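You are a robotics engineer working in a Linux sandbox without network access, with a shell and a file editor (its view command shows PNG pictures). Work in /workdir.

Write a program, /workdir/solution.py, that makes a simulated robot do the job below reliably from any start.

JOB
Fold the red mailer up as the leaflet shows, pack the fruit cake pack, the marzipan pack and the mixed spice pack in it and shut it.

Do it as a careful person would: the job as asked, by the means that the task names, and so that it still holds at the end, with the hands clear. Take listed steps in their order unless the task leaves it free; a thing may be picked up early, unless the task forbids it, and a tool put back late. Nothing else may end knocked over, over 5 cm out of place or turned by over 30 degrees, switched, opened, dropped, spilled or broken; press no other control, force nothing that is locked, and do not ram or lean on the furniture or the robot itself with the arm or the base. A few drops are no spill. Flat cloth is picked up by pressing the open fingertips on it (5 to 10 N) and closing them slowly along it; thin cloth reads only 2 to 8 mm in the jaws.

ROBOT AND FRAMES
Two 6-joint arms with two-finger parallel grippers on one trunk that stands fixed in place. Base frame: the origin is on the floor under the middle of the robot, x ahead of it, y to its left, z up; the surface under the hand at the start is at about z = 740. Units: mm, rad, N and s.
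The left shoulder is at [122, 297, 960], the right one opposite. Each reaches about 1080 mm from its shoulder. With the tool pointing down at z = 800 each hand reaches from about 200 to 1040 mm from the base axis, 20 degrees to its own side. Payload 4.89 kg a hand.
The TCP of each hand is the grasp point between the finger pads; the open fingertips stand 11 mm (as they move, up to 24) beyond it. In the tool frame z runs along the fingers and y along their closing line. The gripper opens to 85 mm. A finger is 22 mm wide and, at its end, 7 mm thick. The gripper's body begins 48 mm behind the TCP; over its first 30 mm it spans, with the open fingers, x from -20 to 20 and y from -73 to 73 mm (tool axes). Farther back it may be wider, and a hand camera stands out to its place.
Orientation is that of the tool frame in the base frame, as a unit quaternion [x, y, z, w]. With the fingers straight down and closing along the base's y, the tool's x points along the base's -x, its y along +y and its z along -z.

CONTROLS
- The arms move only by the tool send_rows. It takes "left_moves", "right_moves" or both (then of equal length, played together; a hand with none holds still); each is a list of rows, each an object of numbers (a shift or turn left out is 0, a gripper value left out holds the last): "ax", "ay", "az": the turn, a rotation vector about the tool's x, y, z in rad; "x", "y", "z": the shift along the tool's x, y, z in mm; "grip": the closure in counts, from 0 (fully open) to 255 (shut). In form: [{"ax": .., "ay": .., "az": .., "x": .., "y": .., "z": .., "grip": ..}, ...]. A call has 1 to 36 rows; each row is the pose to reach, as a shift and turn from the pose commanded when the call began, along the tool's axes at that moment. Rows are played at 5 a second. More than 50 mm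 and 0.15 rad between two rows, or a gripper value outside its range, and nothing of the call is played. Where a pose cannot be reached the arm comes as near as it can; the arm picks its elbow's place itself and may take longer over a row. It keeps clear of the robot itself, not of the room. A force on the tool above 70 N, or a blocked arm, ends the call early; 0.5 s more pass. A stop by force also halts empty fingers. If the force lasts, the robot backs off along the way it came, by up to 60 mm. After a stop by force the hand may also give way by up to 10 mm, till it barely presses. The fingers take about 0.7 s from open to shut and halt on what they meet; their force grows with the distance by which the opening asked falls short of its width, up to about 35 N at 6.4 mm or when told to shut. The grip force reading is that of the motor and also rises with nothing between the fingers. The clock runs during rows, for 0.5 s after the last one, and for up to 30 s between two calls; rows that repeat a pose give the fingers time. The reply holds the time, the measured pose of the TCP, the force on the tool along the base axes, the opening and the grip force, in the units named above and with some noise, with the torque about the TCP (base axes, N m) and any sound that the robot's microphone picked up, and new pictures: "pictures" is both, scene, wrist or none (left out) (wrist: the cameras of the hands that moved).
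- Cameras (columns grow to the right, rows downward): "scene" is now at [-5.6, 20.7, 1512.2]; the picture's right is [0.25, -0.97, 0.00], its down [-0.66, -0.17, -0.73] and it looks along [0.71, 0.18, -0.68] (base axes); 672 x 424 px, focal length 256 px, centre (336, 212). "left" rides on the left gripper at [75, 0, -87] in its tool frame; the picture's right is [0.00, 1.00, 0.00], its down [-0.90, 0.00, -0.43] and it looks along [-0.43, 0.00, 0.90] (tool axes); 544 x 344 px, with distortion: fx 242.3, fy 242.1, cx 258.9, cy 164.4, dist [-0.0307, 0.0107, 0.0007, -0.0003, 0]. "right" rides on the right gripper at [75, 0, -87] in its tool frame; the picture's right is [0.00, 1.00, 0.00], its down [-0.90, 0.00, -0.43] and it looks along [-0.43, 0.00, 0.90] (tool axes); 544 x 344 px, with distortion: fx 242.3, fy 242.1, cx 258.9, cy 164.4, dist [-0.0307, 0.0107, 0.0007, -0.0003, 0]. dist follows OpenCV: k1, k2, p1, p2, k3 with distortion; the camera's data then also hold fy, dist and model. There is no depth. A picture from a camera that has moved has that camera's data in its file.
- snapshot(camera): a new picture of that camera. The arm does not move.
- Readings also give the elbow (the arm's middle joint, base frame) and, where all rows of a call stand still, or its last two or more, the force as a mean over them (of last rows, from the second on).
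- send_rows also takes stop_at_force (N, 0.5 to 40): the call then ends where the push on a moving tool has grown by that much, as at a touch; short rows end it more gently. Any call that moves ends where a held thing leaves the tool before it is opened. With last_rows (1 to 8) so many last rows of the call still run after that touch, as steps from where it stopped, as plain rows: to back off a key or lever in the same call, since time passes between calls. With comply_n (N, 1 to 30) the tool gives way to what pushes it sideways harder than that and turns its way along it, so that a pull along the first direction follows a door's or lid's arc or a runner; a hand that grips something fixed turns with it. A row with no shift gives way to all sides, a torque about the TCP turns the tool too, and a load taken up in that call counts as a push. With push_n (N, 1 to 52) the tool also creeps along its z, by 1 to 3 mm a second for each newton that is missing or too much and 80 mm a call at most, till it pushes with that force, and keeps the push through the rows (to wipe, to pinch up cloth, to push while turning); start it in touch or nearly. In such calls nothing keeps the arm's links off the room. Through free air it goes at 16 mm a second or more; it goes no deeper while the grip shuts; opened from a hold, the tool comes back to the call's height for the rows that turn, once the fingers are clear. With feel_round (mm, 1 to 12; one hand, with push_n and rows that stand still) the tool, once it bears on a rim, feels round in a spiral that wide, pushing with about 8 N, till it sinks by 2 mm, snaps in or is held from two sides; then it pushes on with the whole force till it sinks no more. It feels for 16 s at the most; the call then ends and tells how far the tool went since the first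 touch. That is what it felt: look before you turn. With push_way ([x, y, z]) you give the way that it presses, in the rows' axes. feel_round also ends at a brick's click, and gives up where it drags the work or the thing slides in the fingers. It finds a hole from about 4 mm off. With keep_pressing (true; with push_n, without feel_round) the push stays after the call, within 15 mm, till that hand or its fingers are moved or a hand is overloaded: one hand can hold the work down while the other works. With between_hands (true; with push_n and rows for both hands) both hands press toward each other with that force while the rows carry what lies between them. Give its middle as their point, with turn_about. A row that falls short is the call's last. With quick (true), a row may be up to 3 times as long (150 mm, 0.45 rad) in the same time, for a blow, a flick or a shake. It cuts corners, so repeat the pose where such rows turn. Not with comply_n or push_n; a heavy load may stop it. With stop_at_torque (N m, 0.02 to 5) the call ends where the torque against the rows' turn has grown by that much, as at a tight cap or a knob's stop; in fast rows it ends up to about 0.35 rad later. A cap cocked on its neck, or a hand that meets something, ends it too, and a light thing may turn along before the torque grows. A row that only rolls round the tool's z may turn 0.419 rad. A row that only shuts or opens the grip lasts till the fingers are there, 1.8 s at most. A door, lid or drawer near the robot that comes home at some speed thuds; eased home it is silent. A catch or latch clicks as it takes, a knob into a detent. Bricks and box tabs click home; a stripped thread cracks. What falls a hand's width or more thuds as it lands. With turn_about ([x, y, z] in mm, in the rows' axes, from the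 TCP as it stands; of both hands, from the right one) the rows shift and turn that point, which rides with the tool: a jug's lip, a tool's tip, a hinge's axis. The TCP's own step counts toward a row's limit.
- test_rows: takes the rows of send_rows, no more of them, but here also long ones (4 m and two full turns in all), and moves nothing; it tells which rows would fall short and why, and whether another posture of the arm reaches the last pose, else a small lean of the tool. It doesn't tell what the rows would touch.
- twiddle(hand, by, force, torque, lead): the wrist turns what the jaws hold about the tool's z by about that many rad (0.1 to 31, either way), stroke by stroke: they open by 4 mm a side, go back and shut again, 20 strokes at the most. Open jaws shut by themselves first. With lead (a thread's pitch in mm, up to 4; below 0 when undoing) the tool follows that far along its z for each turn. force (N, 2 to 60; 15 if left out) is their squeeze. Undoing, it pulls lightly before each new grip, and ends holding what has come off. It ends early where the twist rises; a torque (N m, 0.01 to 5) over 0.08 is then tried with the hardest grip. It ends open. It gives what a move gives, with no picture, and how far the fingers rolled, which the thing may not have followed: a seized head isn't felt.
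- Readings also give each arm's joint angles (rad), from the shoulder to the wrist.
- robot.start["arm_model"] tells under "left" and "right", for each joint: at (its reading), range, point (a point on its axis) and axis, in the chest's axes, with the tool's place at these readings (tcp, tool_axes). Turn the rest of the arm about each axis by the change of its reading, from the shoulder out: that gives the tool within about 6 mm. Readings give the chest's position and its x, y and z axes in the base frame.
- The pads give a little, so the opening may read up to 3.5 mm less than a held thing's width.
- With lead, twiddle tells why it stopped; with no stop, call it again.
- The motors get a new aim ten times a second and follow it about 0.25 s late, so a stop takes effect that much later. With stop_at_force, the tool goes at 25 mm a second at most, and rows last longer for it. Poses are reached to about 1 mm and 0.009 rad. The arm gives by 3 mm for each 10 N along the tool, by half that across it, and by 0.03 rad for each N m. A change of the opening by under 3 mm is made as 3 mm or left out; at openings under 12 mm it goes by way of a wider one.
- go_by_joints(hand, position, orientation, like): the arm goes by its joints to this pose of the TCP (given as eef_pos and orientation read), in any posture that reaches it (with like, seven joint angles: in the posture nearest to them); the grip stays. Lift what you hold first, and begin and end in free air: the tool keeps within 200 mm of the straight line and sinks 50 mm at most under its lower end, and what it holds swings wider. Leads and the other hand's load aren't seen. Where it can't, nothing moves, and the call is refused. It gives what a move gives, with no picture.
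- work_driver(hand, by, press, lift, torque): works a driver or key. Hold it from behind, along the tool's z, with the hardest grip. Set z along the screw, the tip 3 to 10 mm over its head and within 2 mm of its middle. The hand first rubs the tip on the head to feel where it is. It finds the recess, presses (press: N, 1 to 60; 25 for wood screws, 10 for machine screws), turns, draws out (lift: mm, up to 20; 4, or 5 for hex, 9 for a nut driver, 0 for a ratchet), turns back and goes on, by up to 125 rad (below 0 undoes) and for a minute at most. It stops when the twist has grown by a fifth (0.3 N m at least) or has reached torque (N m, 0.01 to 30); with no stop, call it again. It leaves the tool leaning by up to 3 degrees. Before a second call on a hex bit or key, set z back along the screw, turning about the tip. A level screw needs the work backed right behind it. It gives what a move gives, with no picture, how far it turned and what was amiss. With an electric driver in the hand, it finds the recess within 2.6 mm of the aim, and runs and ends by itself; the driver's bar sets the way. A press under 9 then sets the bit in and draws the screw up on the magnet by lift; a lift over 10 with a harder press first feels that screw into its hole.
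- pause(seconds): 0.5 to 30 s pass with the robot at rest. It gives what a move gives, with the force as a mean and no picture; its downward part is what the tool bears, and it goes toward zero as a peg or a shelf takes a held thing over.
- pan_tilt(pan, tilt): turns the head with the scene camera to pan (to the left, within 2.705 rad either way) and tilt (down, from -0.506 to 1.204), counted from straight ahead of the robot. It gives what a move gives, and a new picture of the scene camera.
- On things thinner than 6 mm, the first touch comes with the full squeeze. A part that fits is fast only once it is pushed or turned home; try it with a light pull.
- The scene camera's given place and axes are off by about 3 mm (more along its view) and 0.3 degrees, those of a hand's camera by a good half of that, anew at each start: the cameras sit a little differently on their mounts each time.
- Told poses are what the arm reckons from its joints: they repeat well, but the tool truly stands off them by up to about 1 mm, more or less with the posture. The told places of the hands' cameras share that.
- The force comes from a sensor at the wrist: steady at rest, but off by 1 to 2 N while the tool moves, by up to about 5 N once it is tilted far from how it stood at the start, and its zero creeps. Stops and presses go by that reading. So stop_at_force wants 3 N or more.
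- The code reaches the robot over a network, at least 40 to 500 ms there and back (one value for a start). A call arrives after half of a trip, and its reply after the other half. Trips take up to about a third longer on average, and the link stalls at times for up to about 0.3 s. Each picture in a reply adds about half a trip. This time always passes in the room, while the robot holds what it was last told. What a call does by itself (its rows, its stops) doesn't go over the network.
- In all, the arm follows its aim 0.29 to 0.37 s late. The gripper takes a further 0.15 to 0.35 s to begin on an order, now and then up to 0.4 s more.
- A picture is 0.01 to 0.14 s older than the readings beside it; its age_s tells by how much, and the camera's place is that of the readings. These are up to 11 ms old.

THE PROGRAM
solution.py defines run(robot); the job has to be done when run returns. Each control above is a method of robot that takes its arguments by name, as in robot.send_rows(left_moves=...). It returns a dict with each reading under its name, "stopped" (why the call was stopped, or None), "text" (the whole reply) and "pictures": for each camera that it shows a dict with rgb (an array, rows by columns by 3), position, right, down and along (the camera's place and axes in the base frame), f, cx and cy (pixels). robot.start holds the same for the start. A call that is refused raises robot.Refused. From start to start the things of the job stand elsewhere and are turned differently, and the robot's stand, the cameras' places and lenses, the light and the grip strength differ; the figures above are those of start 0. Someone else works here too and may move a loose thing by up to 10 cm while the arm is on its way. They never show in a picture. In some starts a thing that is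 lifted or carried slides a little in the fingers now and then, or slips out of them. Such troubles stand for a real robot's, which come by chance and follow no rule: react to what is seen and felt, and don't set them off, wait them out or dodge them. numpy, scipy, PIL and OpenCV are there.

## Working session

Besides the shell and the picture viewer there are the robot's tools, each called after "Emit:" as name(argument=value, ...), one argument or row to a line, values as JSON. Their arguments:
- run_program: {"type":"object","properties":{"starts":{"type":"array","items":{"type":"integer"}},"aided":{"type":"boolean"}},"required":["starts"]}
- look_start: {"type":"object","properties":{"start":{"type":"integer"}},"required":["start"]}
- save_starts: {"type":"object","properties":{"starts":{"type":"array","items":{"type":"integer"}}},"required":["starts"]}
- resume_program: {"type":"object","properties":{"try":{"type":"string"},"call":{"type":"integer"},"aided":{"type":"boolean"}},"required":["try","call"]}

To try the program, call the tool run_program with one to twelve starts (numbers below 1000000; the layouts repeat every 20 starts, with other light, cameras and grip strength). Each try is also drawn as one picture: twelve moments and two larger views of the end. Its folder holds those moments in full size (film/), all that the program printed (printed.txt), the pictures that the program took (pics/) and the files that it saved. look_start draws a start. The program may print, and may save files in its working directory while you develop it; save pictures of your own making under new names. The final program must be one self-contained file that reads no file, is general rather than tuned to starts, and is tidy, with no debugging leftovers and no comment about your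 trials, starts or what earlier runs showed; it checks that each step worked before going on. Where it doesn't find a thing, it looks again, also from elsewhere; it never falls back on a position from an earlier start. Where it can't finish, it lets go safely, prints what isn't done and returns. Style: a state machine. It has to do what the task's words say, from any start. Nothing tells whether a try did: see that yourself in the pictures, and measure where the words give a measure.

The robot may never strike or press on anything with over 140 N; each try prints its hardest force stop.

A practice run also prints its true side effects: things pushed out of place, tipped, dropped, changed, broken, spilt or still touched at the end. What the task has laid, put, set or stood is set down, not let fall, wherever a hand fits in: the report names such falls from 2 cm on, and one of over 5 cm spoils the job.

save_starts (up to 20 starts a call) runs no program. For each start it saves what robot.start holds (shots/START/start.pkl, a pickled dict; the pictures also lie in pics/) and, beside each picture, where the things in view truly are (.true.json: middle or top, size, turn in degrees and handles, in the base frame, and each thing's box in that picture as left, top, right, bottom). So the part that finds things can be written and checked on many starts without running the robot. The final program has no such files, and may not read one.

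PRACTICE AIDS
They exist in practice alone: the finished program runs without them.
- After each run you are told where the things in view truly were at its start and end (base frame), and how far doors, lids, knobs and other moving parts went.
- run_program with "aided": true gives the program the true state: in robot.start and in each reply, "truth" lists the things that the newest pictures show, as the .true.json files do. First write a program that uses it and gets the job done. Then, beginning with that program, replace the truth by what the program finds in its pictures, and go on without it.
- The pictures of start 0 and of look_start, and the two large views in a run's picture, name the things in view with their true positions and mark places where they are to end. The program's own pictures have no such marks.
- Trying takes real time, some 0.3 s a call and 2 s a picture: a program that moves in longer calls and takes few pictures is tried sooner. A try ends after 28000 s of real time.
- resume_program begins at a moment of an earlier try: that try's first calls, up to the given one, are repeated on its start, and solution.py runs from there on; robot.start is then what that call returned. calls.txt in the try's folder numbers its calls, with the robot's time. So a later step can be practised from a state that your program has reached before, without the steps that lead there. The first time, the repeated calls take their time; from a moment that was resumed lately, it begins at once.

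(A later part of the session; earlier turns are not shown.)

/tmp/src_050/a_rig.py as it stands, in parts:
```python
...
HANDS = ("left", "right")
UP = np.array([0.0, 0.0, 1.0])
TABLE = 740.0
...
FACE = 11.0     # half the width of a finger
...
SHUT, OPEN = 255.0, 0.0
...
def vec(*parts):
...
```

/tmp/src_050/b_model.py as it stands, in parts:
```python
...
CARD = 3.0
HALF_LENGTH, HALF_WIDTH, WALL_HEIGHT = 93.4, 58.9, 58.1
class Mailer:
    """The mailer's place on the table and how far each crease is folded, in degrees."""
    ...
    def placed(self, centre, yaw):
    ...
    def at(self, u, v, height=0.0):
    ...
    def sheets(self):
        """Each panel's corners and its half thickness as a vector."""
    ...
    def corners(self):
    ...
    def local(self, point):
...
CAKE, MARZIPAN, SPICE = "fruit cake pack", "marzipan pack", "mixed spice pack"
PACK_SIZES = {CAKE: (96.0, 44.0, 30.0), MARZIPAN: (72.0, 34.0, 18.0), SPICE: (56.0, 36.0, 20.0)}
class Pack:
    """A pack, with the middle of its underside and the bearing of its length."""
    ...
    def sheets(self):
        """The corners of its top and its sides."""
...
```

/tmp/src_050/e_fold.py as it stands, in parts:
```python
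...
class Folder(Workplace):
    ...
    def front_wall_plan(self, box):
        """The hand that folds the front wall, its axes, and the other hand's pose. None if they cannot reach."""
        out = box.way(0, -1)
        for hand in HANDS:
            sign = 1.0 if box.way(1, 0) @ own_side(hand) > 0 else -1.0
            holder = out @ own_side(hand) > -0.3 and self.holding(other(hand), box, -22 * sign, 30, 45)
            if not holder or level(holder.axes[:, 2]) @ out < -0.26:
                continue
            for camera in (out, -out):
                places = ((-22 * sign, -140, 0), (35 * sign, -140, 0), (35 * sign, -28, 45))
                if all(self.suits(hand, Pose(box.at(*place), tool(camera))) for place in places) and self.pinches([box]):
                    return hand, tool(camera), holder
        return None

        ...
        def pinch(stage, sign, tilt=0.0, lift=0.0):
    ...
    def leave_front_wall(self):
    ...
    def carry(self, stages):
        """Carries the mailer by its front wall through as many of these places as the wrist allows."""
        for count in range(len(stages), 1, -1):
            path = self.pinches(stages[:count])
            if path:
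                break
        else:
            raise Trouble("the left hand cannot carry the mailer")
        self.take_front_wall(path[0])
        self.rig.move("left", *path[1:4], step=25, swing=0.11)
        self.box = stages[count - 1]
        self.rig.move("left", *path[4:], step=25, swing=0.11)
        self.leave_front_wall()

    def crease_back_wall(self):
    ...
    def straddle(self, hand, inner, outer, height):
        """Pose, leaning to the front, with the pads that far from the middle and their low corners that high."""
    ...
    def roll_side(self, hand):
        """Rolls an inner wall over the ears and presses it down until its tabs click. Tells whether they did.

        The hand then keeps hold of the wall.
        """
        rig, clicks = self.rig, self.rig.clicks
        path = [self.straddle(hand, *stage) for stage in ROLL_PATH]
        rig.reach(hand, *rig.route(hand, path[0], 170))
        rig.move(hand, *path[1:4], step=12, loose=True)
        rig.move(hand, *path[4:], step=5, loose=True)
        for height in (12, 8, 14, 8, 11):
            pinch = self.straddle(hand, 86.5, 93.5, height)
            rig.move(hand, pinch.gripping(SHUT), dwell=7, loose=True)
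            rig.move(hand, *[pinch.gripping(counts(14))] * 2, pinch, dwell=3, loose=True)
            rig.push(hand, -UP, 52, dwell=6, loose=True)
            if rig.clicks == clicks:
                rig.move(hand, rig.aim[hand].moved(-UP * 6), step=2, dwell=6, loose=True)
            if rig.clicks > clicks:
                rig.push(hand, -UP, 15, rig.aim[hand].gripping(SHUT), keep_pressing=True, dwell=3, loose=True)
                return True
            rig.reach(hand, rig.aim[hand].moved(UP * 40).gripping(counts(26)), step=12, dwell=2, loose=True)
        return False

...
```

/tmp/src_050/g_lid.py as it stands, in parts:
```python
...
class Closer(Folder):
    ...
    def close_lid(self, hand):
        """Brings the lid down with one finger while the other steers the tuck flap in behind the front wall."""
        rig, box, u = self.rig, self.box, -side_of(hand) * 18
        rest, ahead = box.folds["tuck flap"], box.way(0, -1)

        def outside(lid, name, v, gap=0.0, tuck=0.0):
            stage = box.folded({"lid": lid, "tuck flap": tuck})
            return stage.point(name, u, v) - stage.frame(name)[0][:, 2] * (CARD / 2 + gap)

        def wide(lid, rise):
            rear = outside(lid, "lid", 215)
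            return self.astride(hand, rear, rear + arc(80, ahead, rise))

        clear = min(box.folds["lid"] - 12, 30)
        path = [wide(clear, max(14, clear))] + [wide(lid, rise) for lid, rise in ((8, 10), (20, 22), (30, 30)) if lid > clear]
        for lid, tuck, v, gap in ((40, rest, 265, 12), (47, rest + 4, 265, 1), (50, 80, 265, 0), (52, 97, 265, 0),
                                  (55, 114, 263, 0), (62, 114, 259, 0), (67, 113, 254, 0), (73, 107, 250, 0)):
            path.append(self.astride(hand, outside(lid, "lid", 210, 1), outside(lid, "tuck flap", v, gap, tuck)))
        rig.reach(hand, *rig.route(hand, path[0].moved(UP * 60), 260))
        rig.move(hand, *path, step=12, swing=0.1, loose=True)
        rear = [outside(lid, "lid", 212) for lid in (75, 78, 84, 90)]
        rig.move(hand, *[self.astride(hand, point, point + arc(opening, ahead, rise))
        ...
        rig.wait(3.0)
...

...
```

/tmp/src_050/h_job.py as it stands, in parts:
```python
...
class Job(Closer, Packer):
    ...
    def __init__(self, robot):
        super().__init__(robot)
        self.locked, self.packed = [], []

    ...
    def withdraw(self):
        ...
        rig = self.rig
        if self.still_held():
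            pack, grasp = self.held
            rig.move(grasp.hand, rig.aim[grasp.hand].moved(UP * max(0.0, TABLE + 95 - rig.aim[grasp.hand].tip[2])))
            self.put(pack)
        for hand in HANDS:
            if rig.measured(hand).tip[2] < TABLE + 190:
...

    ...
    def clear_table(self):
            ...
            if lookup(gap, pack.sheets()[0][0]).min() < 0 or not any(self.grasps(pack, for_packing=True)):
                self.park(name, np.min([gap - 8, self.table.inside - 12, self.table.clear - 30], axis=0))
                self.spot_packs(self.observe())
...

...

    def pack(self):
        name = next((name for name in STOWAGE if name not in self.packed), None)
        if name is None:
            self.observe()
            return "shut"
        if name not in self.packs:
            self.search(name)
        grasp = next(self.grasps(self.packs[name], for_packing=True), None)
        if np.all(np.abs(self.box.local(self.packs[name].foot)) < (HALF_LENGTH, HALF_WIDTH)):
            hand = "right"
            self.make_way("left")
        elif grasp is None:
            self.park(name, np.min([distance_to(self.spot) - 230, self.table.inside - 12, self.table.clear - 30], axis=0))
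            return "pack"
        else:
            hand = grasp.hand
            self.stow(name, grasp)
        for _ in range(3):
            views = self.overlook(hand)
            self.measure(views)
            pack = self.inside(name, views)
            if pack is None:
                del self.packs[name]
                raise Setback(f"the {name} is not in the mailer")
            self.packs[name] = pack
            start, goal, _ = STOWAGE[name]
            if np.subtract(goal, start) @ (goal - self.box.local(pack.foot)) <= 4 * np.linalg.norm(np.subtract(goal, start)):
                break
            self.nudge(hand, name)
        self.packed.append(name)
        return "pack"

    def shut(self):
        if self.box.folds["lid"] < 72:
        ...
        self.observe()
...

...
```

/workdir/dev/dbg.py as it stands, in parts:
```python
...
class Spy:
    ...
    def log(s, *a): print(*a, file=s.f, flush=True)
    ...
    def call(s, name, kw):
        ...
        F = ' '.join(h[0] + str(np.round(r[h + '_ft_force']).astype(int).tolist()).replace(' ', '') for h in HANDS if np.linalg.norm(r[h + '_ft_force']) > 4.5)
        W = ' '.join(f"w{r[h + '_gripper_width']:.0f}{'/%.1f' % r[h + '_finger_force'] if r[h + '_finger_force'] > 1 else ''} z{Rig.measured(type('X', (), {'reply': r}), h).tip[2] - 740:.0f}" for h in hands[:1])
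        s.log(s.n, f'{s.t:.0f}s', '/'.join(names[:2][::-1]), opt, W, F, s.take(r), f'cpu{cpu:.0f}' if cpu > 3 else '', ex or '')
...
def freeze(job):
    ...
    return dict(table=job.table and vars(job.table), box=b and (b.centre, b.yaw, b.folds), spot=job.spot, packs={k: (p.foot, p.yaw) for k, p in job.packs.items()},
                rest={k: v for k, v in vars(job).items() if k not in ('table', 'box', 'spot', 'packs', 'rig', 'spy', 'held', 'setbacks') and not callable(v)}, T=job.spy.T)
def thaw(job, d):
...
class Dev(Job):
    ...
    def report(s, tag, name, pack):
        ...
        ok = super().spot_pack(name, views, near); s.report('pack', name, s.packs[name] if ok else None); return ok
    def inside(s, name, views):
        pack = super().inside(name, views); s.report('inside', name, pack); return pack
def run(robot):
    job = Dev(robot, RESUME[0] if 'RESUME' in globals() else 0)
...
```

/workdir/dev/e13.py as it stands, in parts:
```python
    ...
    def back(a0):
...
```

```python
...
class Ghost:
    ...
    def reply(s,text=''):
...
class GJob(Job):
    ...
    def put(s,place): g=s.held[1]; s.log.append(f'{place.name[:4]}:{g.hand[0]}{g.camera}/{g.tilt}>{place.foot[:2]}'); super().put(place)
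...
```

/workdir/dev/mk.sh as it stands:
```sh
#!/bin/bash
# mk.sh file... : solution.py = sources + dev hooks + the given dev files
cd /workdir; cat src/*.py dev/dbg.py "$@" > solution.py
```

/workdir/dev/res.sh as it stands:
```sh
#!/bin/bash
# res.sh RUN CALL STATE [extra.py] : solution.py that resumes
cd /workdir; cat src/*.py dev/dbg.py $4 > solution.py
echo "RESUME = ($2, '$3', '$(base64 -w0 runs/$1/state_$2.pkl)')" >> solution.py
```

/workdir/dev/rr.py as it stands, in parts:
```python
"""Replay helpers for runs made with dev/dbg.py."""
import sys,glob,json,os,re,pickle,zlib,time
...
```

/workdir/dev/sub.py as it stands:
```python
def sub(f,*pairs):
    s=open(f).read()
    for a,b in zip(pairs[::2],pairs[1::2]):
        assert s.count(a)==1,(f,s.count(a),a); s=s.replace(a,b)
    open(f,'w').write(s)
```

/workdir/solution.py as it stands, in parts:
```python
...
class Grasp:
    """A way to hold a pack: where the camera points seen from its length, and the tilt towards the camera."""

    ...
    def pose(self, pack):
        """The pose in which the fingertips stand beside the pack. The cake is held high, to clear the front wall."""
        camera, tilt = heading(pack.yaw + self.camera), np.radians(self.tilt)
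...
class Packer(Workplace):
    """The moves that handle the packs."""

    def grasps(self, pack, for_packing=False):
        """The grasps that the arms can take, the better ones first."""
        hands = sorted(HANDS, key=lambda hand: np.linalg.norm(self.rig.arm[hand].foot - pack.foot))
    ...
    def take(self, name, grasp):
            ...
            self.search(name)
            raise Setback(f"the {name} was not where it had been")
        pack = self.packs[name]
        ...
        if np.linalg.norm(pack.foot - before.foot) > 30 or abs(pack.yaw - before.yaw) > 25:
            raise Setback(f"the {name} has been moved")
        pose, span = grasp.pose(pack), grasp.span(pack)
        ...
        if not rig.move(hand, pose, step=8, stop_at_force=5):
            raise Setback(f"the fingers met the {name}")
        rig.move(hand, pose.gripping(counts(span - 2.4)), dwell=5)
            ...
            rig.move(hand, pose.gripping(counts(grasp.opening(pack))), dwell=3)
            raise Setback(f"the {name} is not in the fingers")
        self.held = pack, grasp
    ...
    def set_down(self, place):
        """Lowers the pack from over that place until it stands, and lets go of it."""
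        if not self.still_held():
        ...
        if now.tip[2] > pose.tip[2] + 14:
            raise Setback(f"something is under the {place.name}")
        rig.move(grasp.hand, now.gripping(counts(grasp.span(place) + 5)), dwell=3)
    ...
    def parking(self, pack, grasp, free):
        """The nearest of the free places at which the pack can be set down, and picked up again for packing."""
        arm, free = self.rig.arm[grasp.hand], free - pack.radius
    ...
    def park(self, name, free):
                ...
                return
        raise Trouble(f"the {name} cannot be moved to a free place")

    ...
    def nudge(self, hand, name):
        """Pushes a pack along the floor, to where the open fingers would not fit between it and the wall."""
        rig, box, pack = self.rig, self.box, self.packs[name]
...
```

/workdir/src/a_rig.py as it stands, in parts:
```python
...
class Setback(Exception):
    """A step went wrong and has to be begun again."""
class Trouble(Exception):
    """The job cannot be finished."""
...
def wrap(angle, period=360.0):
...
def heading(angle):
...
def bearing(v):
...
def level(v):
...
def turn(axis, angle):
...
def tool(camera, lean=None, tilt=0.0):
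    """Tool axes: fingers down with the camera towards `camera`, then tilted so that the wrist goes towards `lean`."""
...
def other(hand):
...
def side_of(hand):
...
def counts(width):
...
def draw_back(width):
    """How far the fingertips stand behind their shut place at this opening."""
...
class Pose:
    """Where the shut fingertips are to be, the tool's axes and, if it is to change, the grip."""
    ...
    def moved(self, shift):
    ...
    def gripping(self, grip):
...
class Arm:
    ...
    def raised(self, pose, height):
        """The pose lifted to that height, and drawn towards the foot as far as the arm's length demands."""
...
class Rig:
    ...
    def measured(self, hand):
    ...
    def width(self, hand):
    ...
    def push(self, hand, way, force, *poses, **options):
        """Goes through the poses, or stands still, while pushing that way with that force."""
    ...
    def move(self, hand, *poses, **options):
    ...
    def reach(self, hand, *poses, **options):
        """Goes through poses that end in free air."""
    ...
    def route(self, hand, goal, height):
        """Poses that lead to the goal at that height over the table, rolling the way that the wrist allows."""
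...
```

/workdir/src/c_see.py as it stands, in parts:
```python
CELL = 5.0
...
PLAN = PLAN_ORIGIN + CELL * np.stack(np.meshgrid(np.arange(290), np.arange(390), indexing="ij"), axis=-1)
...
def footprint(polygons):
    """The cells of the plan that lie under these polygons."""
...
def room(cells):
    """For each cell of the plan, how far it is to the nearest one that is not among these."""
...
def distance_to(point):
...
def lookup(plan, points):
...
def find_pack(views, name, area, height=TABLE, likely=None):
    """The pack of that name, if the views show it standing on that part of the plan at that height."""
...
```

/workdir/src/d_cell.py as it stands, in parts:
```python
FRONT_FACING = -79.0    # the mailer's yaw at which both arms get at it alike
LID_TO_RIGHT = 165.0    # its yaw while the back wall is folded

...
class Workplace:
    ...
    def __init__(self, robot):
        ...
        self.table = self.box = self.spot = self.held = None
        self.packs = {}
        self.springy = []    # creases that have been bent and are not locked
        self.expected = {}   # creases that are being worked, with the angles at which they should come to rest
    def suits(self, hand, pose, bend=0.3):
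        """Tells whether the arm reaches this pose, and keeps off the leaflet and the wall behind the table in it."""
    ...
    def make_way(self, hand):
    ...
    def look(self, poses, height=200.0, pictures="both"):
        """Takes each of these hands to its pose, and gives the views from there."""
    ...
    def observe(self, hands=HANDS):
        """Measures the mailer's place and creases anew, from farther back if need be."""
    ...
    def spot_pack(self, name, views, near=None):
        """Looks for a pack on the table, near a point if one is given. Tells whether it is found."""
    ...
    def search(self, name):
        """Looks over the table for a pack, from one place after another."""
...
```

```bash
cd /workdir; cat > src/f_pack.py <<'E'


# For each pack: where it is set down in the mailer, where it is pushed from there, and its turn.
STOWAGE = {SPICE: ((24, -12), (56, -12), 90), MARZIPAN: ((-14, 0), (-14, 32), 0), CAKE: ((-23, -15), (-23, -15), 0)}
# Other places that the fingers get at, for when a pack has fallen into the mailer and lies in the way.
SPARE_STOWAGE = [((u, v), (u, v), crosswise) for crosswise in (0, 90) for u in range(-28, 29, 7) for v in (-2, 3)]


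class Grasp:
    """A way to hold a pack: where the camera points seen from its length, and the tilt towards the camera."""

    def __init__(self, hand, camera, tilt):
        self.hand, self.camera, self.tilt = hand, camera, tilt

    def span(self, pack):
        return pack.size[1] if self.camera % 180 == 0 else pack.size[0]

    def opening(self, pack):
        return min(85.0, self.span(pack) + 26)

    def height(self, pack):
        """How far above the pack's underside the fingertips stand. The cake is held high, to clear the front wall."""
        return (19.0 if pack.name == CAKE and not self.tilt else 6.0) + FACE * np.sin(np.radians(self.tilt))

    def pose(self, pack):
        """The pose in which the fingertips stand beside the pack."""
        camera, height = heading(pack.yaw + self.camera), self.height(pack)
        axes = tool(camera, camera, self.tilt)
        tips = pack.foot + UP * height - camera * np.tan(np.radians(self.tilt)) * (pack.size[2] - height) / 2
        return Pose(tips + axes[:, 2] * draw_back(self.span(pack)), axes)


class Packer(Workplace):
    """The moves that handle the packs."""

    def grasps(self, pack, for_packing=False):
        """The grasps that the arms can take, the better ones first."""
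        hands = sorted(HANDS, key=lambda hand: np.linalg.norm(self.rig.arm[hand].foot - pack.foot))
        ways = [(0, 180)] if for_packing or pack.name == CAKE else [(0, 180), (90, 270)]
        neighbours = room(footprint([other_pack.sheets()[0][0] for other_pack in self.packs.values()
                                     if other_pack.name != pack.name]) == 0)
        walls = room(footprint([corners for corners in self.box.corners() if corners[:, 2].max() > TABLE + 35]) == 0)
        for tilt in (0,) if for_packing else (0, 20, 32, 42):
            for cameras in ways:
                for hand in hands:
                    home = self.rig.arm[hand].foot - pack.foot
                    grasp = Grasp(hand, max(cameras, key=lambda angle: heading(pack.yaw + angle) @ home), tilt)
                    pose = grasp.pose(pack)
                    fingers, knuckles = ([pose.tip + pose.axes[:, 1] * sign * (grasp.opening(pack) / 2 + out)
                                          for sign in (1, -1)] for out in (4, 22))
                    if min(lookup(neighbours, fingers).min(), lookup(walls, knuckles).min()) >= 15 and all(
                            self.suits(hand, pose.moved(UP * lift), bend) for lift, bend in ((0, 0.35), (70, 0.2))):
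                        yield grasp

    def close_look(self, name, grasp):
        """Finds a pack again from right above it."""
        before, clearance = self.packs[name], 240 if self.box.folds["back wall"] > 20 else 130
        for height in (110, 190):
            hover = self.rig.arm[grasp.hand].raised(grasp.pose(before), TABLE + height)
            views = self.look({grasp.hand: hover.gripping(counts(grasp.opening(before)))}, clearance, "wrist")
            if self.spot_pack(name, views, before.foot):
                break
            clearance = 0
        else:
            self.search(name)
            raise Setback(f"the {name} was not where it had been")
        pack = self.packs[name]
        pack.yaw = before.yaw + wrap(pack.yaw - before.yaw, 180)
        if np.linalg.norm(pack.foot - before.foot) > 30 or abs(pack.yaw - before.yaw) > 25:
            raise Setback(f"the {name} has been moved")
        return pack

    def take(self, name, grasp):
        """Picks a pack up gently."""
        rig, hand = self.rig, grasp.hand
        self.make_way(other(hand))
        pack = self.close_look(name, grasp)
        pose, span = grasp.pose(pack), grasp.span(pack)
        rig.move(hand, pose.moved(UP * 55), pose.moved(UP * 32))
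        if not rig.move(hand, pose, step=8, stop_at_force=5):
            raise Setback(f"the fingers met the {name}")
        rig.move(hand, pose.gripping(counts(span - 2.3)), dwell=5)
        if abs(rig.width(hand) - span) > 3 or rig.reply[hand + "_finger_force"] < 2:
            rig.move(hand, pose.gripping(counts(grasp.opening(pack))), dwell=3)
            raise Setback(f"the {name} is not in the fingers")
        self.held, self.trail = (pack, grasp), []
        rig.move(hand, pose.moved(UP * 36), step=15)

    def below_hand(self):
        """Where the pack in the hand would stand if it went straight down."""
        pack, grasp = self.held
        now = self.rig.measured(grasp.hand)
        return Pack(pack.name, (*now.tip[:2], TABLE), bearing(now.axes[:, 1]) + 90 - grasp.camera)

    def still_held(self):
        if self.held and self.rig.reply[self.held[1].hand + "_finger_force"] < 1.5:
            self.packs[self.held[0].name], self.held = self.below_hand(), None
        return self.held is not None

    def convey(self, path, **options):
        """Carries the pack through these poses, and keeps them in mind for the way back."""
        pack, grasp = self.held
        self.trail += [self.rig.aim[grasp.hand], *path]
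        self.rig.move(grasp.hand, *path, step=35, **options)
        if not self.still_held():
            raise Setback(f"the {pack.name} has slipped out")

    def set_down(self, place, tolerance=14.0):
        """Lowers the pack from over that place until it stands, and lets go of it."""
        rig, grasp = self.rig, self.held[1]
        pose = grasp.pose(place)
        rig.move(grasp.hand, pose.moved(-UP * 0.5), step=5, stop_at_force=4)
        now = rig.aim[grasp.hand]
        if now.tip[2] > pose.tip[2] + tolerance:
            raise Setback(f"something is under the {place.name}")
        rig.move(grasp.hand, now.gripping(counts(grasp.span(place) + 5)), dwell=3)
        self.held, self.packs[place.name] = None, place
        rig.reach(grasp.hand, now.moved(UP * 30), now.moved(UP * 68), step=25)

    def put_back(self):
        """Takes the pack back the way it came, unless that has failed already, and sets it down."""
        hand, trail, self.trail = self.held[1].hand, self.trail, []
        if trail:
            now, points = self.rig.aim[hand], np.array([pose.tip[:2] for pose in trail])
            gaps = np.linalg.norm(points - now.tip[:2], axis=1)
            leg = np.argmin(gaps[:-1] + gaps[1:] - np.linalg.norm(np.diff(points, axis=0), axis=1))
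            self.rig.move(hand, now.moved(UP * max(0.0, trail[leg].tip[2] - now.tip[2])), *trail[leg::-1], step=35)
        self.set_down(self.below_hand(), np.inf)

    def parking(self, pack, grasp, free):
        """The nearest of the free places at which the pack can be set down, and picked up again for packing."""
        arm, free = self.rig.arm[grasp.hand], np.min([free, self.table.inside - 12, self.table.clear - 30], axis=0)
        free -= pack.radius
        for other_pack in self.packs.values():
            if other_pack.name != pack.name:
                free = np.minimum(free, distance_to(other_pack.foot) - 125)
        cells = PLAN[(free > 0) & (distance_to(arm.foot) < 850) & (distance_to(arm.foot) > 450)][::3]
        costs = (np.linalg.norm(cells - pack.foot[:2], axis=1) + 0.5 * np.linalg.norm(cells - self.spot[:2], axis=1)
                 + 8 * np.maximum(pack.radius + 55 - lookup(self.table.inside, cells), 0))
        for cell in cells[np.argsort(costs)][::5][:60]:
            place = Pack(pack.name, (*cell, TABLE), bearing(arm.foot[:2] - cell) - grasp.camera)
            if self.suits(grasp.hand, grasp.pose(place), 0.5) and any(self.grasps(place, for_packing=True)):
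                return place
        return None

    def park(self, name, free):
        """Moves a pack, low over the table, to a place at which the plan of free room has enough of it."""
        for grasp in self.grasps(self.packs[name]):
            place = self.parking(self.packs[name], grasp, free)
            if place:
                self.take(name, grasp)
                above = grasp.pose(place).moved(UP * (36 if self.box.folds["front wall"] < 20 else 70))
                self.convey(self.rig.route(grasp.hand, above, above.tip[2] - TABLE))
                self.set_down(place)
                return
        raise Trouble(f"the {name} cannot be moved to a free place")

    def pile(self, centre, yaw, length, width):
        """How high the packs in the mailer stand within that rectangle."""
        ring, height = cv2.boxPoints((centre[:2], (length, width), yaw)), TABLE + CARD
        for name in self.packed:
            top = self.packs[name].sheets()[0][0]
            if cv2.intersectConvexConvex(ring, np.float32(top[:, :2]))[0] > 0:
                height = max(height, top[0, 2])
        return height

    def berth(self, name, grasp):
        """The place in the mailer for a pack, and the point to which it is pushed from there."""
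        box, (length, width, tall), options = self.box, PACK_SIZES[name], []
        for start, goal, crosswise in [STOWAGE[name], *SPARE_STOWAGE]:
            camera = box.way(0, -1) if crosswise else box.way(side_of(grasp.hand), 0)
            place = Pack(name, box.at(*start), bearing(camera) - grasp.camera)
            floor = place.foot[2] = self.pile(place.foot, place.yaw, length + 4, width + 4)
            borne = all(self.pile(place.foot + 7 * heading(angle), 0, 1, 1) == floor for angle in range(0, 360, 60))
            fingers = self.pile(place.foot, place.yaw, 2 * FACE + 2, width + 22) < floor + grasp.height(place)
            if borne and fingers and floor + tall < TABLE + WALL_HEIGHT - 3:
                free = self.pile(box.at(*goal), place.yaw, length, width) == floor == TABLE + CARD
                options.append((floor, place, box.at(*goal) if free else place.foot))
        if not options:
            raise Trouble(f"there is no room left for the {name}")
        return min(options, key=lambda option: option[0])[1:]

    def stow(self, grasp, place):
        """Takes a pack round the side of the mailer, under the lid's flaps, and sets it down inside."""
        self.take(place.name, grasp)
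        rig, box, hand, pose = self.rig, self.box, grasp.hand, grasp.pose(place)
        (u, v), (far, deep) = box.local(place.foot), box.local(self.packs[place.name].foot)
        side = np.sign(far)

        def over(at_u, at_v, height):
            return pose.moved(box.at(at_u, at_v, height) - place.foot)

        if abs(far) < 230:
            self.convey([rig.aim[hand].moved(box.at(side * 230, deep) - box.at(far, deep))])
        self.convey([*rig.route(hand, over(side * 190, -45, 39), 0), over(side * 165, -45, 80), over(u, -45, 80),
                     over(u, v, 80)], dwell=1, pictures="wrist")
        shift = self.slide_in_fingers(place, TABLE + 80)
        if np.linalg.norm(shift) > 13:
            raise Setback(f"the {place.name} is not held by its middle")
        rig.move(hand, rig.aim[hand].moved(-shift))
        self.set_down(Pack(place.name, place.foot - shift, place.yaw))
        self.packs[place.name] = place

    def slide_in_fingers(self, place, height):
        """How far the pack, held at that height over its place, sits off the middle of the fingers."""
        seen = find_pack(self.views(), place.name, distance_to(place.foot) < 90, height, place.foot)
        along = heading(place.yaw)
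        return along * (0.0 if seen is None else (seen.foot - place.foot) @ along)

    def nudge(self, hand, pack, goal, gap):
        """Pushes a pack along the floor, to where the open fingers would not fit between it and the wall."""
        rig, box = self.rig, self.box
        sideways = abs(heading(pack.yaw) @ box.way(0, 1)) > 0.7
        way = box.way(1, 0) if sideways else box.way(0, 1)
        behind = pack.foot - way * (pack.size[1] / 2 + FACE) + UP * 5
        first = Pose(behind - way * gap, tool(box.way(0, -1)), counts(0 if sideways else 26))
        last = first.moved(way * (gap + way @ (goal - pack.foot)))
        rig.reach(hand, *[first.moved(UP * 66)] * 4, first.moved(UP * 26))
        if rig.move(hand, first, step=5, stop_at_force=4):
            rig.move(hand, last, last, last.moved(-way * 4), step=7)
            self.packs[pack.name] = Pack(pack.name, goal + UP * CARD, pack.yaw)
        rig.reach(hand, rig.aim[hand].moved(UP * 66), step=25)

    def spot_inside(self, hand, name):
        """Looks into the mailer from straight above. Tells whether the pack is seen there."""
        rig, box, before = self.rig, self.box, self.packs[name]
        now = rig.aim[hand]
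        if np.linalg.norm(box.local(now.tip)) < HALF_LENGTH:
            rig.move(hand, now.moved(box.way(0, -1) * max(0.0, box.local(now.tip)[1] + 45)))
        views = self.look({hand: Pose(box.at(0, -45, 170), tool(box.way(side_of(hand), 0)), OPEN)}, 170, "wrist")
        pack = find_pack(views, name, footprint(box.corners()[:1]) > 0, max(before.foot[2], TABLE + CARD), before.foot)
        if pack is None or np.any(np.abs(box.local(pack.foot)) > (HALF_LENGTH - 15, HALF_WIDTH - 10)):
            return False
        self.packs[name] = pack
        return True
E
python3 - <<'E'
exec(open('dev/sub.py').read())
s=open('src/h_job.py').read()
a=s.index('    def pack(self):'); b=s.index('    def shut(self):')
s=s[:a]+'''    def pack(self):
        name = next((name for name in STOWAGE if name not in self.packed), None)
        if name is None:
            self.observe()
            return "shut"
        if name not in self.packs:
            self.search(name)
        if np.all(np.abs(self.box.local(self.packs[name].foot)) < (HALF_LENGTH + 10, HALF_WIDTH + 10)):
            self.make_way("left")
            if self.spot_inside("right", name):    # it slipped out over the mailer
                self.packed.append(name)
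            else:
                self.search(name)
            return "pack"
        grasp = next(self.grasps(self.packs[name], for_packing=True), None)
        if grasp is None:
            self.park(name, distance_to(self.spot) - 230)
            return "pack"
        place, goal = self.berth(name, grasp)
        self.stow(grasp, place)
        self.packed.append(name)
        way = level(goal - place.foot) if np.linalg.norm((goal - place.foot)[:2]) > 1 else np.zeros(3)
        for gap in (6, 11, 15):
            self.spot_inside(grasp.hand, name)
            if way @ (goal - self.packs[name].foot) < 9:
                break
            self.nudge(grasp.hand, self.packs[name], goal, gap)
        return "pack"

'''+s[b:]
open('src/h_job.py','w').write(s)
sub('src/h_job.py',
'''            pack, grasp = self.held
            rig.move(grasp.hand, rig.aim[grasp.hand].moved(UP * max(0.0, TABLE + 95 - rig.aim[grasp.hand].tip[2])))
            self.put(pack)
''','''            self.put_back()
''',
'''np.min([gap - 8, self.table.inside - 12, self.table.clear - 30], axis=0))''','gap - 8)',
'''        self.locked, self.packed = [], []''','''        self.locked = []''')
sub('src/d_cell.py','''        self.packs = {}
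''','''        self.packs, self.packed = {}, []
        self.trail = []      # the poses through which the held pack has been carried
''')
sub('src/g_lid.py','rest, ahead = box.folds["tuck flap"], box.way(0, -1)','rest, ahead = np.clip(box.folds["tuck flap"], 45, 75), box.way(0, -1)')
sub('src/e_fold.py',
'''        self.rig.move("left", *path[1:4], step=25, swing=0.11)
        self.box = stages[count - 1]
        self.rig.move("left", *path[4:], step=25, swing=0.11)
        self.leave_front_wall()
''','''        try:
            self.rig.move("left", *path[1:], step=25, swing=0.11)
        finally:    # if it slips out, it lies where the hand is
            now = self.rig.measured("left")
            turning = bearing(now.axes[:, 0]) - bearing(path[0].axes[:, 0])
            centre = now.tip * (1, 1, 0) + turn(UP, turning) @ (self.box.centre - path[0].tip * (1, 1, 0))
            self.box = self.box.placed(centre, self.box.yaw + turning)
        self.leave_front_wall()
''',
'''            rig.move(hand, *[pinch.gripping(counts(14))] * 2, pinch, dwell=3, loose=True)
            rig.push(hand, -UP, 52, dwell=6, loose=True)
''','''            rig.move(hand, self.straddle(hand, 79.5, 96.5, height), dwell=4, loose=True)
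            rig.push(hand, -UP, 16, dwell=6, loose=True)
            shift = self.box.way(side_of(hand), 0) * 2
            rig.push(hand, -UP, 16, rig.aim[hand].moved(shift).gripping(pinch.grip), dwell=6, loose=True)
            rig.push(hand, -UP, 52, dwell=6, loose=True)
''')
sub('dev/dbg.py',
'''    def inside(s, name, views):
        pack = super().inside(name, views); s.report('inside', name, pack); return pack
''','''    def spot_inside(s, hand, name):
        ok = super().spot_inside(hand, name); s.report('inside', name, s.packs[name] if ok else None); return ok
    def slide_in_fingers(s, place, height):
        d = super().slide_in_fingers(place, height); t = s.spy.T.get(place.name); a = heading(place.yaw)
        s.spy.log('   slide', f'{d @ a:.1f}', t and f"true {(vec(*t['centre']) - place.foot) @ a:.1f}"); return d
''',
"'held', 'setbacks')","'held', 'setbacks', 'trail')")
E
cat dev/g.sh; cat dev/ghost.py; cat /tmp/t_spy.py
```

```text
cd /workdir; (python3 dev/ghost.py 0 1 2 3 4 5 6 7 8 9 > g1.txt 2>&1 &  python3 dev/ghost.py 10 11 12 13 14 15 16 17 18 19 > g2.txt 2>&1; wait); cat g1.txt g2.txt | grep -v '^The mailer' | sed "s/'arms -5 lid_flaps.fold_tuck.fork',\?//; s/'right wall [456][0-9] lid_flaps.squeeze_wing',\?//" | grep -v '^ *\[ *\]$' | cut -c1-300
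"""Kinematic dry run of the whole job on a saved start: reach, arm-arm, walls."""
import sys,glob,json,pickle,time
for _f in sorted(glob.glob('/workdir/src/*.py')): exec(compile(open(_f).read(),_f,'exec'))
np.set_printoptions(precision=0,suppress=True,linewidth=200)
def caller(k=4):
    f=sys._getframe(2); n=[]
    while f:
        if any(k in f.f_code.co_filename for k in('e_fold','f_pack','g_lid','d_cell','h_job')): n.append(f.f_code.co_name)
        f=f.f_back
    return '/'.join(n[::-1][1:k])
class Ghost:
    class Refused(Exception): pass
    def __init__(s,k):
        s.start=st=pickle.load(open(f'/workdir/shots/{k}/start.pkl','rb')); s.t=0; s.calls=0; s.pics=0; s.worst={}
        r=Rig(s); s.arm=r.arm; s.p=dict(r.aim); s.q={h:s.arm[h].zero.copy() for h in HANDS}; s.w={h:85. for h in HANDS}; s.job=None
    def low(s,key,v):
        if v<s.worst.get(key,(1e9,))[0]: s.worst[key]=(v,caller())
    def links(s,h):
        p,R,P,X=s.arm[h].forward(s.q[h]); n=X[1]*(1 if (P[1]-P[0])@X[1]>0 else -1)
        L=[(P[1],P[2]+n*138,58),(P[2],P[3],45),(P[3]-n*30,P[4],42),(P[4]-unit(P[5]-P[4])*45,P[5],42),(P[5]-R[:,2]*55,p-R[:,2]*110,42),(p+R@vec(85,0,-100),p+R@vec(60,0,-100),22),(p+R@vec(0,55,-60),p+R@vec(0,-55,-60),18)]
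        t=np.linspace(0,1,7)[:,None]
        return np.vstack([a+t*(b-a) for a,b,r in L]),np.repeat([r for a,b,r in L],7)
    def reply(s,text=''):
        r=dict(stopped=None,text=text,pictures={})
        for h in HANDS:
            r[h+'_eef_pos']=s.p[h].tcp; r[h+'_orientation']=Rotation.from_matrix(s.p[h].axes).as_quat(); r[h+'_ft_force']=[0,0,0]; r[h+'_finger_force']=6
            r[h+'_gripper_width']=s.w[h]+(2.4 if 'take' in caller(9) else 0)
        return r
    def pause(s,seconds): s.t+=seconds; return s.reply()
    def send_rows(s,left_moves=None,right_moves=None,pictures=None,push_n=None,push_way=None,**kw):
        mv={h:r for h,r in(('left',left_moves),('right',right_moves)) if r}; p0=dict(s.p); n=len(next(iter(mv.values()))); s.t+=n*.2+.8; s.calls+=1; s.pics+=bool(pictures)
        for i in range(n):
            for h in mv:
                r=mv[h][i]; R=p0[h].axes@Rotation.from_rotvec([r['ax'],r['ay'],r['az']]).as_matrix(); new=Pose(p0[h].tcp+p0[h].axes@[r['x'],r['y'],r['z']]+TIP*R[:,2],R)
                assert np.linalg.norm(new.tcp-s.p[h].tcp)<50 and np.linalg.norm(turn_between(s.p[h].axes,R))<.15,caller()
                s.p[h]=new
                if 'grip' in r: s.w[h]=85*(1-r['grip']/255)
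                if i%2 and i<n-1: continue
                q=s.arm[h].solve(new)
                if q is None: s.low(h+' UNREACH',-1); continue
                if abs(q[-1]-s.q[h][-1])>2: s.low(h+' WRAP',-1)
                s.q[h]=q; s.low(h+' elbow',q[2]*100); s.low(h+' j6',(3.054-abs(q[-1]))*100); s.low(h+' foot',np.linalg.norm((new.wrist-s.arm[h].foot)[:2]))
            if i%2 and i<n-1: continue
            (A,a),(B,b)=s.links('left'),s.links('right'); s.low(('tuck ' if 'fold_tuck' in caller() else '')+'arms',(np.linalg.norm(A[:,None]-B[None],axis=-1)-a[:,None]-b[None]).min())
            for h,P,r in(('left',A,a),('right',B,b)):
                s.low(h+' wall',(s.wall[1]-P[:,:2]@s.wall[0]-r).min()); s.low(h+' leaf',(np.linalg.norm(P[:,None]-s.leaf[None],axis=-1).min(1)-r).min())
        return s.reply('click' if push_n==52 else '')
class GJob(Job):
    def observe(s,hands=HANDS):
        s.look({h:s.lookout(h) for h in hands}); s.box=s.box.folded(s.expected); s.expected={}; return []
    def measure(s,v,anywhere=False): return True
    def spot_pack(s,name,views,near=None):
        if name not in s.packs: t=s.T[name]; s.packs[name]=Pack(name,(*t['centre'][:2],740),t['yaw'])
        return True
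    def inside(s,name,views): return s.packs[name]
    def nudge(s,hand,name): super().nudge(hand,name); s.packs[name]=Pack(name,s.box.at(*STOWAGE[name][1],3),s.packs[name].yaw)
    def drag(s,shift): super().drag(shift); s.box=s.box.placed(s.box.centre+shift,s.box.yaw); s.log.append(f'drag{np.linalg.norm(shift):.0f}')
    def press_lid(s,h): super().press_lid(h); return True
    def put(s,place): g=s.held[1]; s.log.append(f'{place.name[:4]}:{g.hand[0]}{g.camera}/{g.tilt}>{place.foot[:2]}'); super().put(place)
    def stow(s,name,g): s.log.append(g.hand[0].upper()); super().stow(name,g)
    def carry(s,st): y=s.box.yaw; super().carry(st); s.log.append(f'turn{s.box.yaw-y:.0f}'); s.stages+=st
def go(k):
    g=Ghost(k); j=GJob(g); j.log=[]; j.stages=[]; j.T={}
    for c in('scene','left','right'):
        for t in json.load(open(f'/workdir/shots/{k}/pics/000_{c}.true.json'))['things']: j.T[t['name']]=t
    tb=Table(j.views(g.start)); n=vec(1,-1)/2**.5 if k in(0,7,8,11,13,14,15,18) else vec(1,0); m=vec(-n[1],n[0])
    P=PLAN[tb.inside>0]; g.wall=(n,(P@n).max()); L=PLAN[tb.clear==0]; d=(L@n).min(); F=L[L@n<d+35]@m
    g.leaf=np.array([[*(n*(d+.45*z)+m*x),740+z] for z in range(0,311,30) for x in np.linspace(F.min(),F.max(),14)])
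    t0=time.time(); j.run()
    print(k,'W',j.spot[:2],' '.join(j.log),f'| {g.t:.0f}s {g.calls} calls {g.pics} looks cpu {time.time()-t0:.0f}')
    lim={'UNREACH':0,'WRAP':0,'elbow':22,'j6':8,'foot':320,'arms':25,'wall':70,'leaf':50}
    print('    ',[f'{a} {v:.0f} {c}' for a,(v,c) in g.worst.items() if v<lim[a.split()[-1]] and a!='tuck arms'],flush=True)
for k in sys.argv[1:]: go(int(k))
import sys,os,pickle,json
os.makedirs('/tmp/w',exist_ok=True); os.chdir('/tmp/w')
src=open('/workdir/solution.py').read(); g={'__name__':'x'}; exec(compile(src,'sol','exec'),g)
import numpy as np
from scipy.spatial.transform import Rotation
class R:
    class Refused(Exception): pass
    def __init__(s):
        s.start=pickle.load(open('/workdir/shots/9/start.pkl','rb')); s.start['truth']=json.load(open('/workdir/shots/9/pics/000_scene.true.json'))['things']; s.n=0
    def send_rows(s,**kw):
        s.n+=1; r=dict(s.start); r['stopped']=None; r['text']='time_s: 3\nheard: x'; return r
    pause=pan_tilt=send_rows
g['run'](R())
```

```bash
cd /workdir; python3 - <<'E'
exec(open('dev/sub.py').read())
sub('dev/ghost.py',
'''    def inside(s,name,views): return s.packs[name]
    def nudge(s,hand,name): super().nudge(hand,name); s.packs[name]=Pack(name,s.box.at(*STOWAGE[name][1],3),s.packs[name].yaw)
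''','''    def slide_in_fingers(s,place,height): return np.zeros(3)
''',
'''    def put(s,place): g=s.held[1]; s.log.append(f'{place.name[:4]}:{g.hand[0]}{g.camera}/{g.tilt}>{place.foot[:2]}'); super().put(place)
    def stow(s,name,g): s.log.append(g.hand[0].upper()); super().stow(name,g)
''','''    def set_down(s,place,*a):
        g=s.held[1]; super().set_down(place,*a)
        s.log.append(f'{place.name[:4]}:{g.hand[0]}{g.camera}/{g.tilt}>{place.foot[:2]}e{lookup(s.table.inside,place.sheets()[0][0]).min():.0f}' if place.foot[2]<741 else g.hand[0].upper())
''',"class GJob(Job):","find_pack=lambda *a,**k: None\nclass GJob(Job):","(2.4 if","(2.3 if")
E
time bash dev/g.sh
cat > /tmp/mc.py <<'E'
import glob
for _f in sorted(glob.glob('/workdir/src/*.py')): exec(compile(open(_f).read(),_f,'exec'))
rng=np.random.default_rng(0); res=Counter()
for i in range(150):
    j=Packer.__new__(Packer); j.box=Mailer((690,160,740),-79); j.packs={}; j.packed=[]; k=i%2; tag=''
    try:
        for n,name in enumerate(STOWAGE):
            if n==k:
                while 1:
                    p=Pack(name,j.box.at(rng.uniform(-60,60),rng.uniform(-35,10),3),-79+STOWAGE[name][2]+rng.normal(0,15))
                    if all(np.all(np.abs(j.box.local(c))<(85,57)) for c in p.sheets()[0][0]) and j.pile(p.foot,p.yaw,*p.size[:2])==743: break
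            else:
                p,goal=j.berth(name,Grasp('left',0,0)); tag+='S' if p.foot[2]>744 else 'f'; p.foot[:2]=goal[:2]
            j.packs[name]=p; j.packed.append(name)
    except Trouble as e: tag+='X'
    res[k,tag]+=1
print(res)
E
time python3 /tmp/mc.py
```

```text
/workdir/src/c_see.py:33: RuntimeWarning: overflow encountered in multiply
  return cv2.distanceTransform(cells.astype(np.uint8), cv2.DIST_L2, 5) * CELL
0 W [645. 180.] frui:l0/32>[ 615. -210.]e139 marz:l0/0>[ 475. -160.]e74 mixe:l0/0>[375. -60.]e67 drag70 drag52 turn-190 turn15 turn-244 R R R | 916s 311 calls 38 looks cpu 10
     ['arms 3 lid_flaps/swing_wing/fork', ]
1 W [695. 130.] marz:l180/0>[675. 570.]e45 mixe:l0/20>[830. 775.]e160 drag70 drag70 drag32 turn-124 turn319 turn-244 L L L | 896s 306 calls 37 looks cpu 11
     ['arms 3 lid_flaps/swing_wing/fork']
2 W [685. 140.] marz:r270/20>[ 875. -190.]e80 mixe:r0/0>[ 725. -225.]e60 drag70 drag32 turn221 turn-244 R R L | 840s 291 calls 35 looks cpu 7
     ['arms 3 lid_flaps/swing_wing/fork']
3 W [680. 145.] marz:r0/0>[ 855. -165.]e75 mixe:l180/0>[800. 565.]e195 drag52 turn235 turn-244 L R L | 827s 286 calls 34 looks cpu 6
     ['arms 4 lid_flaps/swing_wing/fork']
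4 W [730. 125.] marz:r0/0>[ 870. -165.]e75 mixe:l180/0>[735. 525.]e70 drag70 drag70 turn59 turn-244 L R L | 855s 295 calls 35 looks cpu 10
     ['arms 3 lid_flaps/swing_wing/fork']
5 W [725. 125.] marz:l0/0>[820. 585.]e150 mixe:l0/0>[700. 530.]e40 turn284 turn-244 L L L | 798s 276 calls 33 looks cpu 5
     ['arms 3 lid_flaps/swing_wing/fork']
6 W [695. 130.] marz:l180/0>[870. 600.]e235 mixe:l0/32>[815. 715.]e165 drag70 turn223 turn-244 L L L | 824s 283 calls 34 looks cpu 6
     ['arms 3 lid_flaps/swing_wing/fork']
7 W [650. 170.] marz:l180/0>[385. -20.]e56 mixe:r180/0>[ 725. -175.]e217 turn321 turn-244 R R L | 795s 278 calls 33 looks cpu 5
     ['arms 3 lid_flaps/swing_wing/fork',  'right leaf 42 ears/fold_ear']
8 W [640. 185.] frui:l180/0>[ 615. -205.]e133 marz:l0/0>[ 490. -165.]e77 mixe:l180/0>[375. -65.]e63 drag70 drag70 drag32 turn135 turn-244 R R R | 921s 313 calls 38 looks cpu 8
     ['arms 3 lid_flaps/swing_wing/fork']
9 W [690. 135.] marz:l0/0>[680. 550.]e55 mixe:l0/0>[900. 530.]e285 turn-15 turn-244 L L L | 806s 279 calls 33 looks cpu 5
     ['arms 3 lid_flaps/swing_wing/fork']
/workdir/src/c_see.py:33: RuntimeWarning: overflow encountered in multiply
  return cv2.distanceTransform(cells.astype(np.uint8), cv2.DIST_L2, 5) * CELL
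10 W [690. 135.] marz:l180/0>[870. 660.]e245 mixe:l180/0>[810. 770.]e190 turn262 turn-244 L L L | 807s 278 calls 33 looks cpu 5
     ['arms 3 lid_flaps/swing_wing/fork']
11 W [655. 165.] frui:l0/0>[895. 530.]e21 marz:l180/0>[ 600. -215.]e116 mixe:r180/0>[ 735. -210.]e175 drag70 drag70 drag70 drag70 turn86 turn-244 R R L | 942s 320 calls 39 looks cpu 11
     ['arms 3 lid_flaps/swing_wing/fork', 'right wall 39 lid_flaps/squeeze_wing']
12 W [690. 135.] frui:l0/0>[855. 695.]e195 marz:r180/0>[ 775. -190.]e95 mixe:r180/0>[ 655. -235.]e44 turn-99 turn0 turn-244 R R L | 867s 298 calls 36 looks cpu 5
     ['arms 3 lid_flaps/swing_wing/fork']
13 W [620. 200.] frui:l180/42>[895. 560.]e46 marz:l180/0>[ 690. -150.]e179 mixe:l180/0>[ 565. -170.]e77 turn324 turn-244 R R L | 846s 292 calls 35 looks cpu 6
     ['arms 3 lid_flaps/swing_wing/fork', ]
14 W [655. 170.] frui:l0/0>[385. -50.]e61 marz:l0/0>[ 465. -155.]e80 mixe:l0/0>[ 600. -195.]e158 turn316 turn-244 R R R | 834s 290 calls 35 looks cpu 5
     ['arms 4 lid_flaps/swing_wing/fork', ]
15 W [660. 165.] frui:l180/42>[415. -80.]e81 marz:l0/0>[ 585. -245.]e98 mixe:r0/0>[ 700. -195.]e201 turn270 turn-244 R R R | 835s 290 calls 35 looks cpu 5
     ['arms 3 lid_flaps/swing_wing/fork', ]
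16 W [685. 140.] marz:r180/0>[ 790. -210.]e75 mixe:l180/0>[865. 590.]e265 drag70 drag52 turn241 turn-244 L R L | 846s 292 calls 35 looks cpu 9
     ['arms 3 lid_flaps/swing_wing/fork']
17 W [685. 140.] marz:r180/20>[ 855. -125.]e169 mixe:l0/0>[905. 495.]e295 turn14 turn-244 L R L | 810s 280 calls 33 looks cpu 5
     ['arms 3 lid_flaps/swing_wing/fork']
18 W [655. 170.] frui:l180/20>[ 580. -210.]e98 marz:l180/0>[420. -70.]e88 mixe:l0/0>[ 455. -195.]e21 turn308 turn-244 R R R | 836s 289 calls 35 looks cpu 5
     ['arms 3 lid_flaps/swing_wing/fork', ]
19 W [685. 140.] marz:l180/20>[825. 495.]e215 mixe:r0/0>[ 750. -220.]e70 turn236 turn-244 R L L | 794s 276 calls 33 looks cpu 5
     ['arms 3 lid_flaps/swing_wing/fork']
Counter({(1, 'fS'): 66, (0, 'fS'): 41, (0, 'SX'): 27, (1, 'fX'): 9, (0, 'ff'): 7})
real	1m14.942s
user	2m17.094s
sys	0m0.791s

real	0m3.613s
user	0m3.757s
sys	0m0.052s
```

```bash
cd /workdir; python3 - <<'E'
exec(open('dev/sub.py').read())
sub('src/c_see.py','cv2.distanceTransform(cells.astype(np.uint8), cv2.DIST_L2, 5) * CELL','np.minimum(cv2.distanceTransform(cells.astype(np.uint8), cv2.DIST_L2, 5), 1000) * CELL')
E
bash dev/mk.sh; python3 /tmp/t_spy.py | tail -3; bash dev/res.sh 050_start4 162 inner_walls; grep -n '^16[123]' runs/050_start4/calls.txt | cut -c1-150
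```

```text
Setback in making room round the mailer: the marzipan pack is not in the fingers
abort Setback('the marzipan pack is not in the fingers')
calls 55 time 0.0
161:161 504.1 s send_rows
162:162 506.7 s send_rows
163:163 511.2 s send_rows
```

Emit:
resume_program(
  try="050_start4",
  call=162,
  aided=true,
)

```text
start 4: the program ran to its end; ended at 1038 s after 181 calls; force stops 0; side effects: none; picture: runs/051_start4/film.png
truly, at the start (base frame, mm): red mailer middle [912.0, 280.0, 741.0], turned 106.0 degrees; fruit cake pack middle [794.0, 687.0, 755.0], turned -163.0 degrees; red mailer inside top [909.0, 279.0, 743.0], turned 106.0 degrees; marzipan pack middle [899.0, -90.0, 749.0], turned -139.0 degrees; mixed spice pack middle [812.0, -54.0, 750.0], turned 17.0 degrees; red mailer right lid wing middle [715.0, 332.0, 741.0], turned to 0.0 degrees (shut 90.0, open 0.0); red mailer right back ear middle [798.0, 368.0, 741.0], turned to 0.0 degrees (shut 90.0, open 0.0); red mailer tuck flap middle [665.0, 211.0, 741.0], turned to -0.0 degrees (shut 90.0, open 0.0); red mailer lid middle [744.0, 233.0, 741.0], turned to -0.0 degrees (shut 90.0, open 0.0); red mailer right inner wall middle [862.0, 460.0, 741.0], turned to 0.0 degrees (shut 90.0, open 0.0); red mailer right wall top middle [871.0, 429.0, 741.0], turned to 0.0 degrees (shut 90.0, open 0.0); red mailer back wall middle [828.0, 256.0, 741.0], turned to -0.0 degrees (shut 90.0, open 0.0); red mailer right outer wall middle [879.0, 398.0, 741.0], turned to -0.0 degrees (shut 90.0, open 0.0); red mailer left lid wing middle [771.0, 133.0, 741.0], turned to 0.0 degrees (shut 90.0, open 0.0); red mailer right front ear middle [965.0, 415.0, 741.0], turned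 to -0.0 degrees (shut 90.0, open 0.0); red mailer left back ear middle [860.0, 145.0, 741.0], turned to 0.0 degrees (shut 90.0, open 0.0)
truly, at the end (base frame, mm): red mailer left wall top middle [716.0, 212.0, 800.0], turned to 90.1 degrees (shut 90.0, open 0.0); red mailer right wall top middle [752.0, 35.0, 799.0], turned to 92.1 degrees (shut 90.0, open 0.0); red mailer left outer wall middle [716.0, 215.0, 771.0], turned to 89.5 degrees (shut 90.0, open 0.0); red mailer left lid wing middle [718.0, 204.0, 776.0], turned to 89.8 degrees (shut 90.0, open 0.0); red mailer right outer wall middle [753.0, 32.0, 771.0], turned to 89.5 degrees (shut 90.0, open 0.0); red mailer right lid wing middle [751.0, 43.0, 776.0], turned to 89.8 degrees (shut 90.0, open 0.0); red mailer left inner wall middle [717.0, 208.0, 771.0], turned to 89.2 degrees (shut 90.0, open 0.0); red mailer right inner wall middle [751.0, 39.0, 771.0], turned to 87.2 degrees (shut 90.0, open 0.0); red mailer lid middle [735.0, 124.0, 797.0], turned to 91.5 degrees (shut 90.0, open 0.0); red mailer back wall middle [792.0, 135.0, 771.0], turned to 90.8 degrees (shut 90.0, open 0.0); red mailer front wall middle [676.0, 112.0, 770.0], turned to 89.3 degrees (shut 90.0, open 0.0)
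truly, parts that move: red mailer right lid wing turns from 90 (shut) to 0 (open) degrees: 0 at the start, 0 to 154.9 on the way, 89.8 at the end; red mailer right back ear turns from 90 (shut) to 0 (open) degrees: 0 at the start, -18.3 to 163 on the way, 89.5 at the end; red mailer tuck flap turns from 90 (shut) to 0 (open) degrees: -0 at the start, -0 to 112.7 on the way, 88 at the end; red mailer lid turns from 90 (shut) to 0 (open) degrees: -0 at the start, -54.6 to 91.5 on the way, 91.5 at the end; red mailer right inner wall turns from 90 (shut) to 0 (open) degrees: 0 at the start, 0 to 132.8 on the way, 87.2 at the end; red mailer right wall top turns from 90 (shut) to 0 (open) degrees: 0 at the start, 0 to 94.7 on the way, 92.1 at the end; red mailer back wall turns from 90 (shut) to 0 (open) degrees: -0 at the start, -0 to 143 on the way, 90.8 at the end; red mailer right outer wall turns from 90 (shut) to 0 (open) degrees: -0 at the start, -0.2 to 97.4 on the way, 89.5 at the end
Setback in packing: stopped in row 1 (right hand): the held thing left the tool; the commanded pose is now the measured one
The mailer is folded, packed and shut.
calls 343 time 1037.2
```

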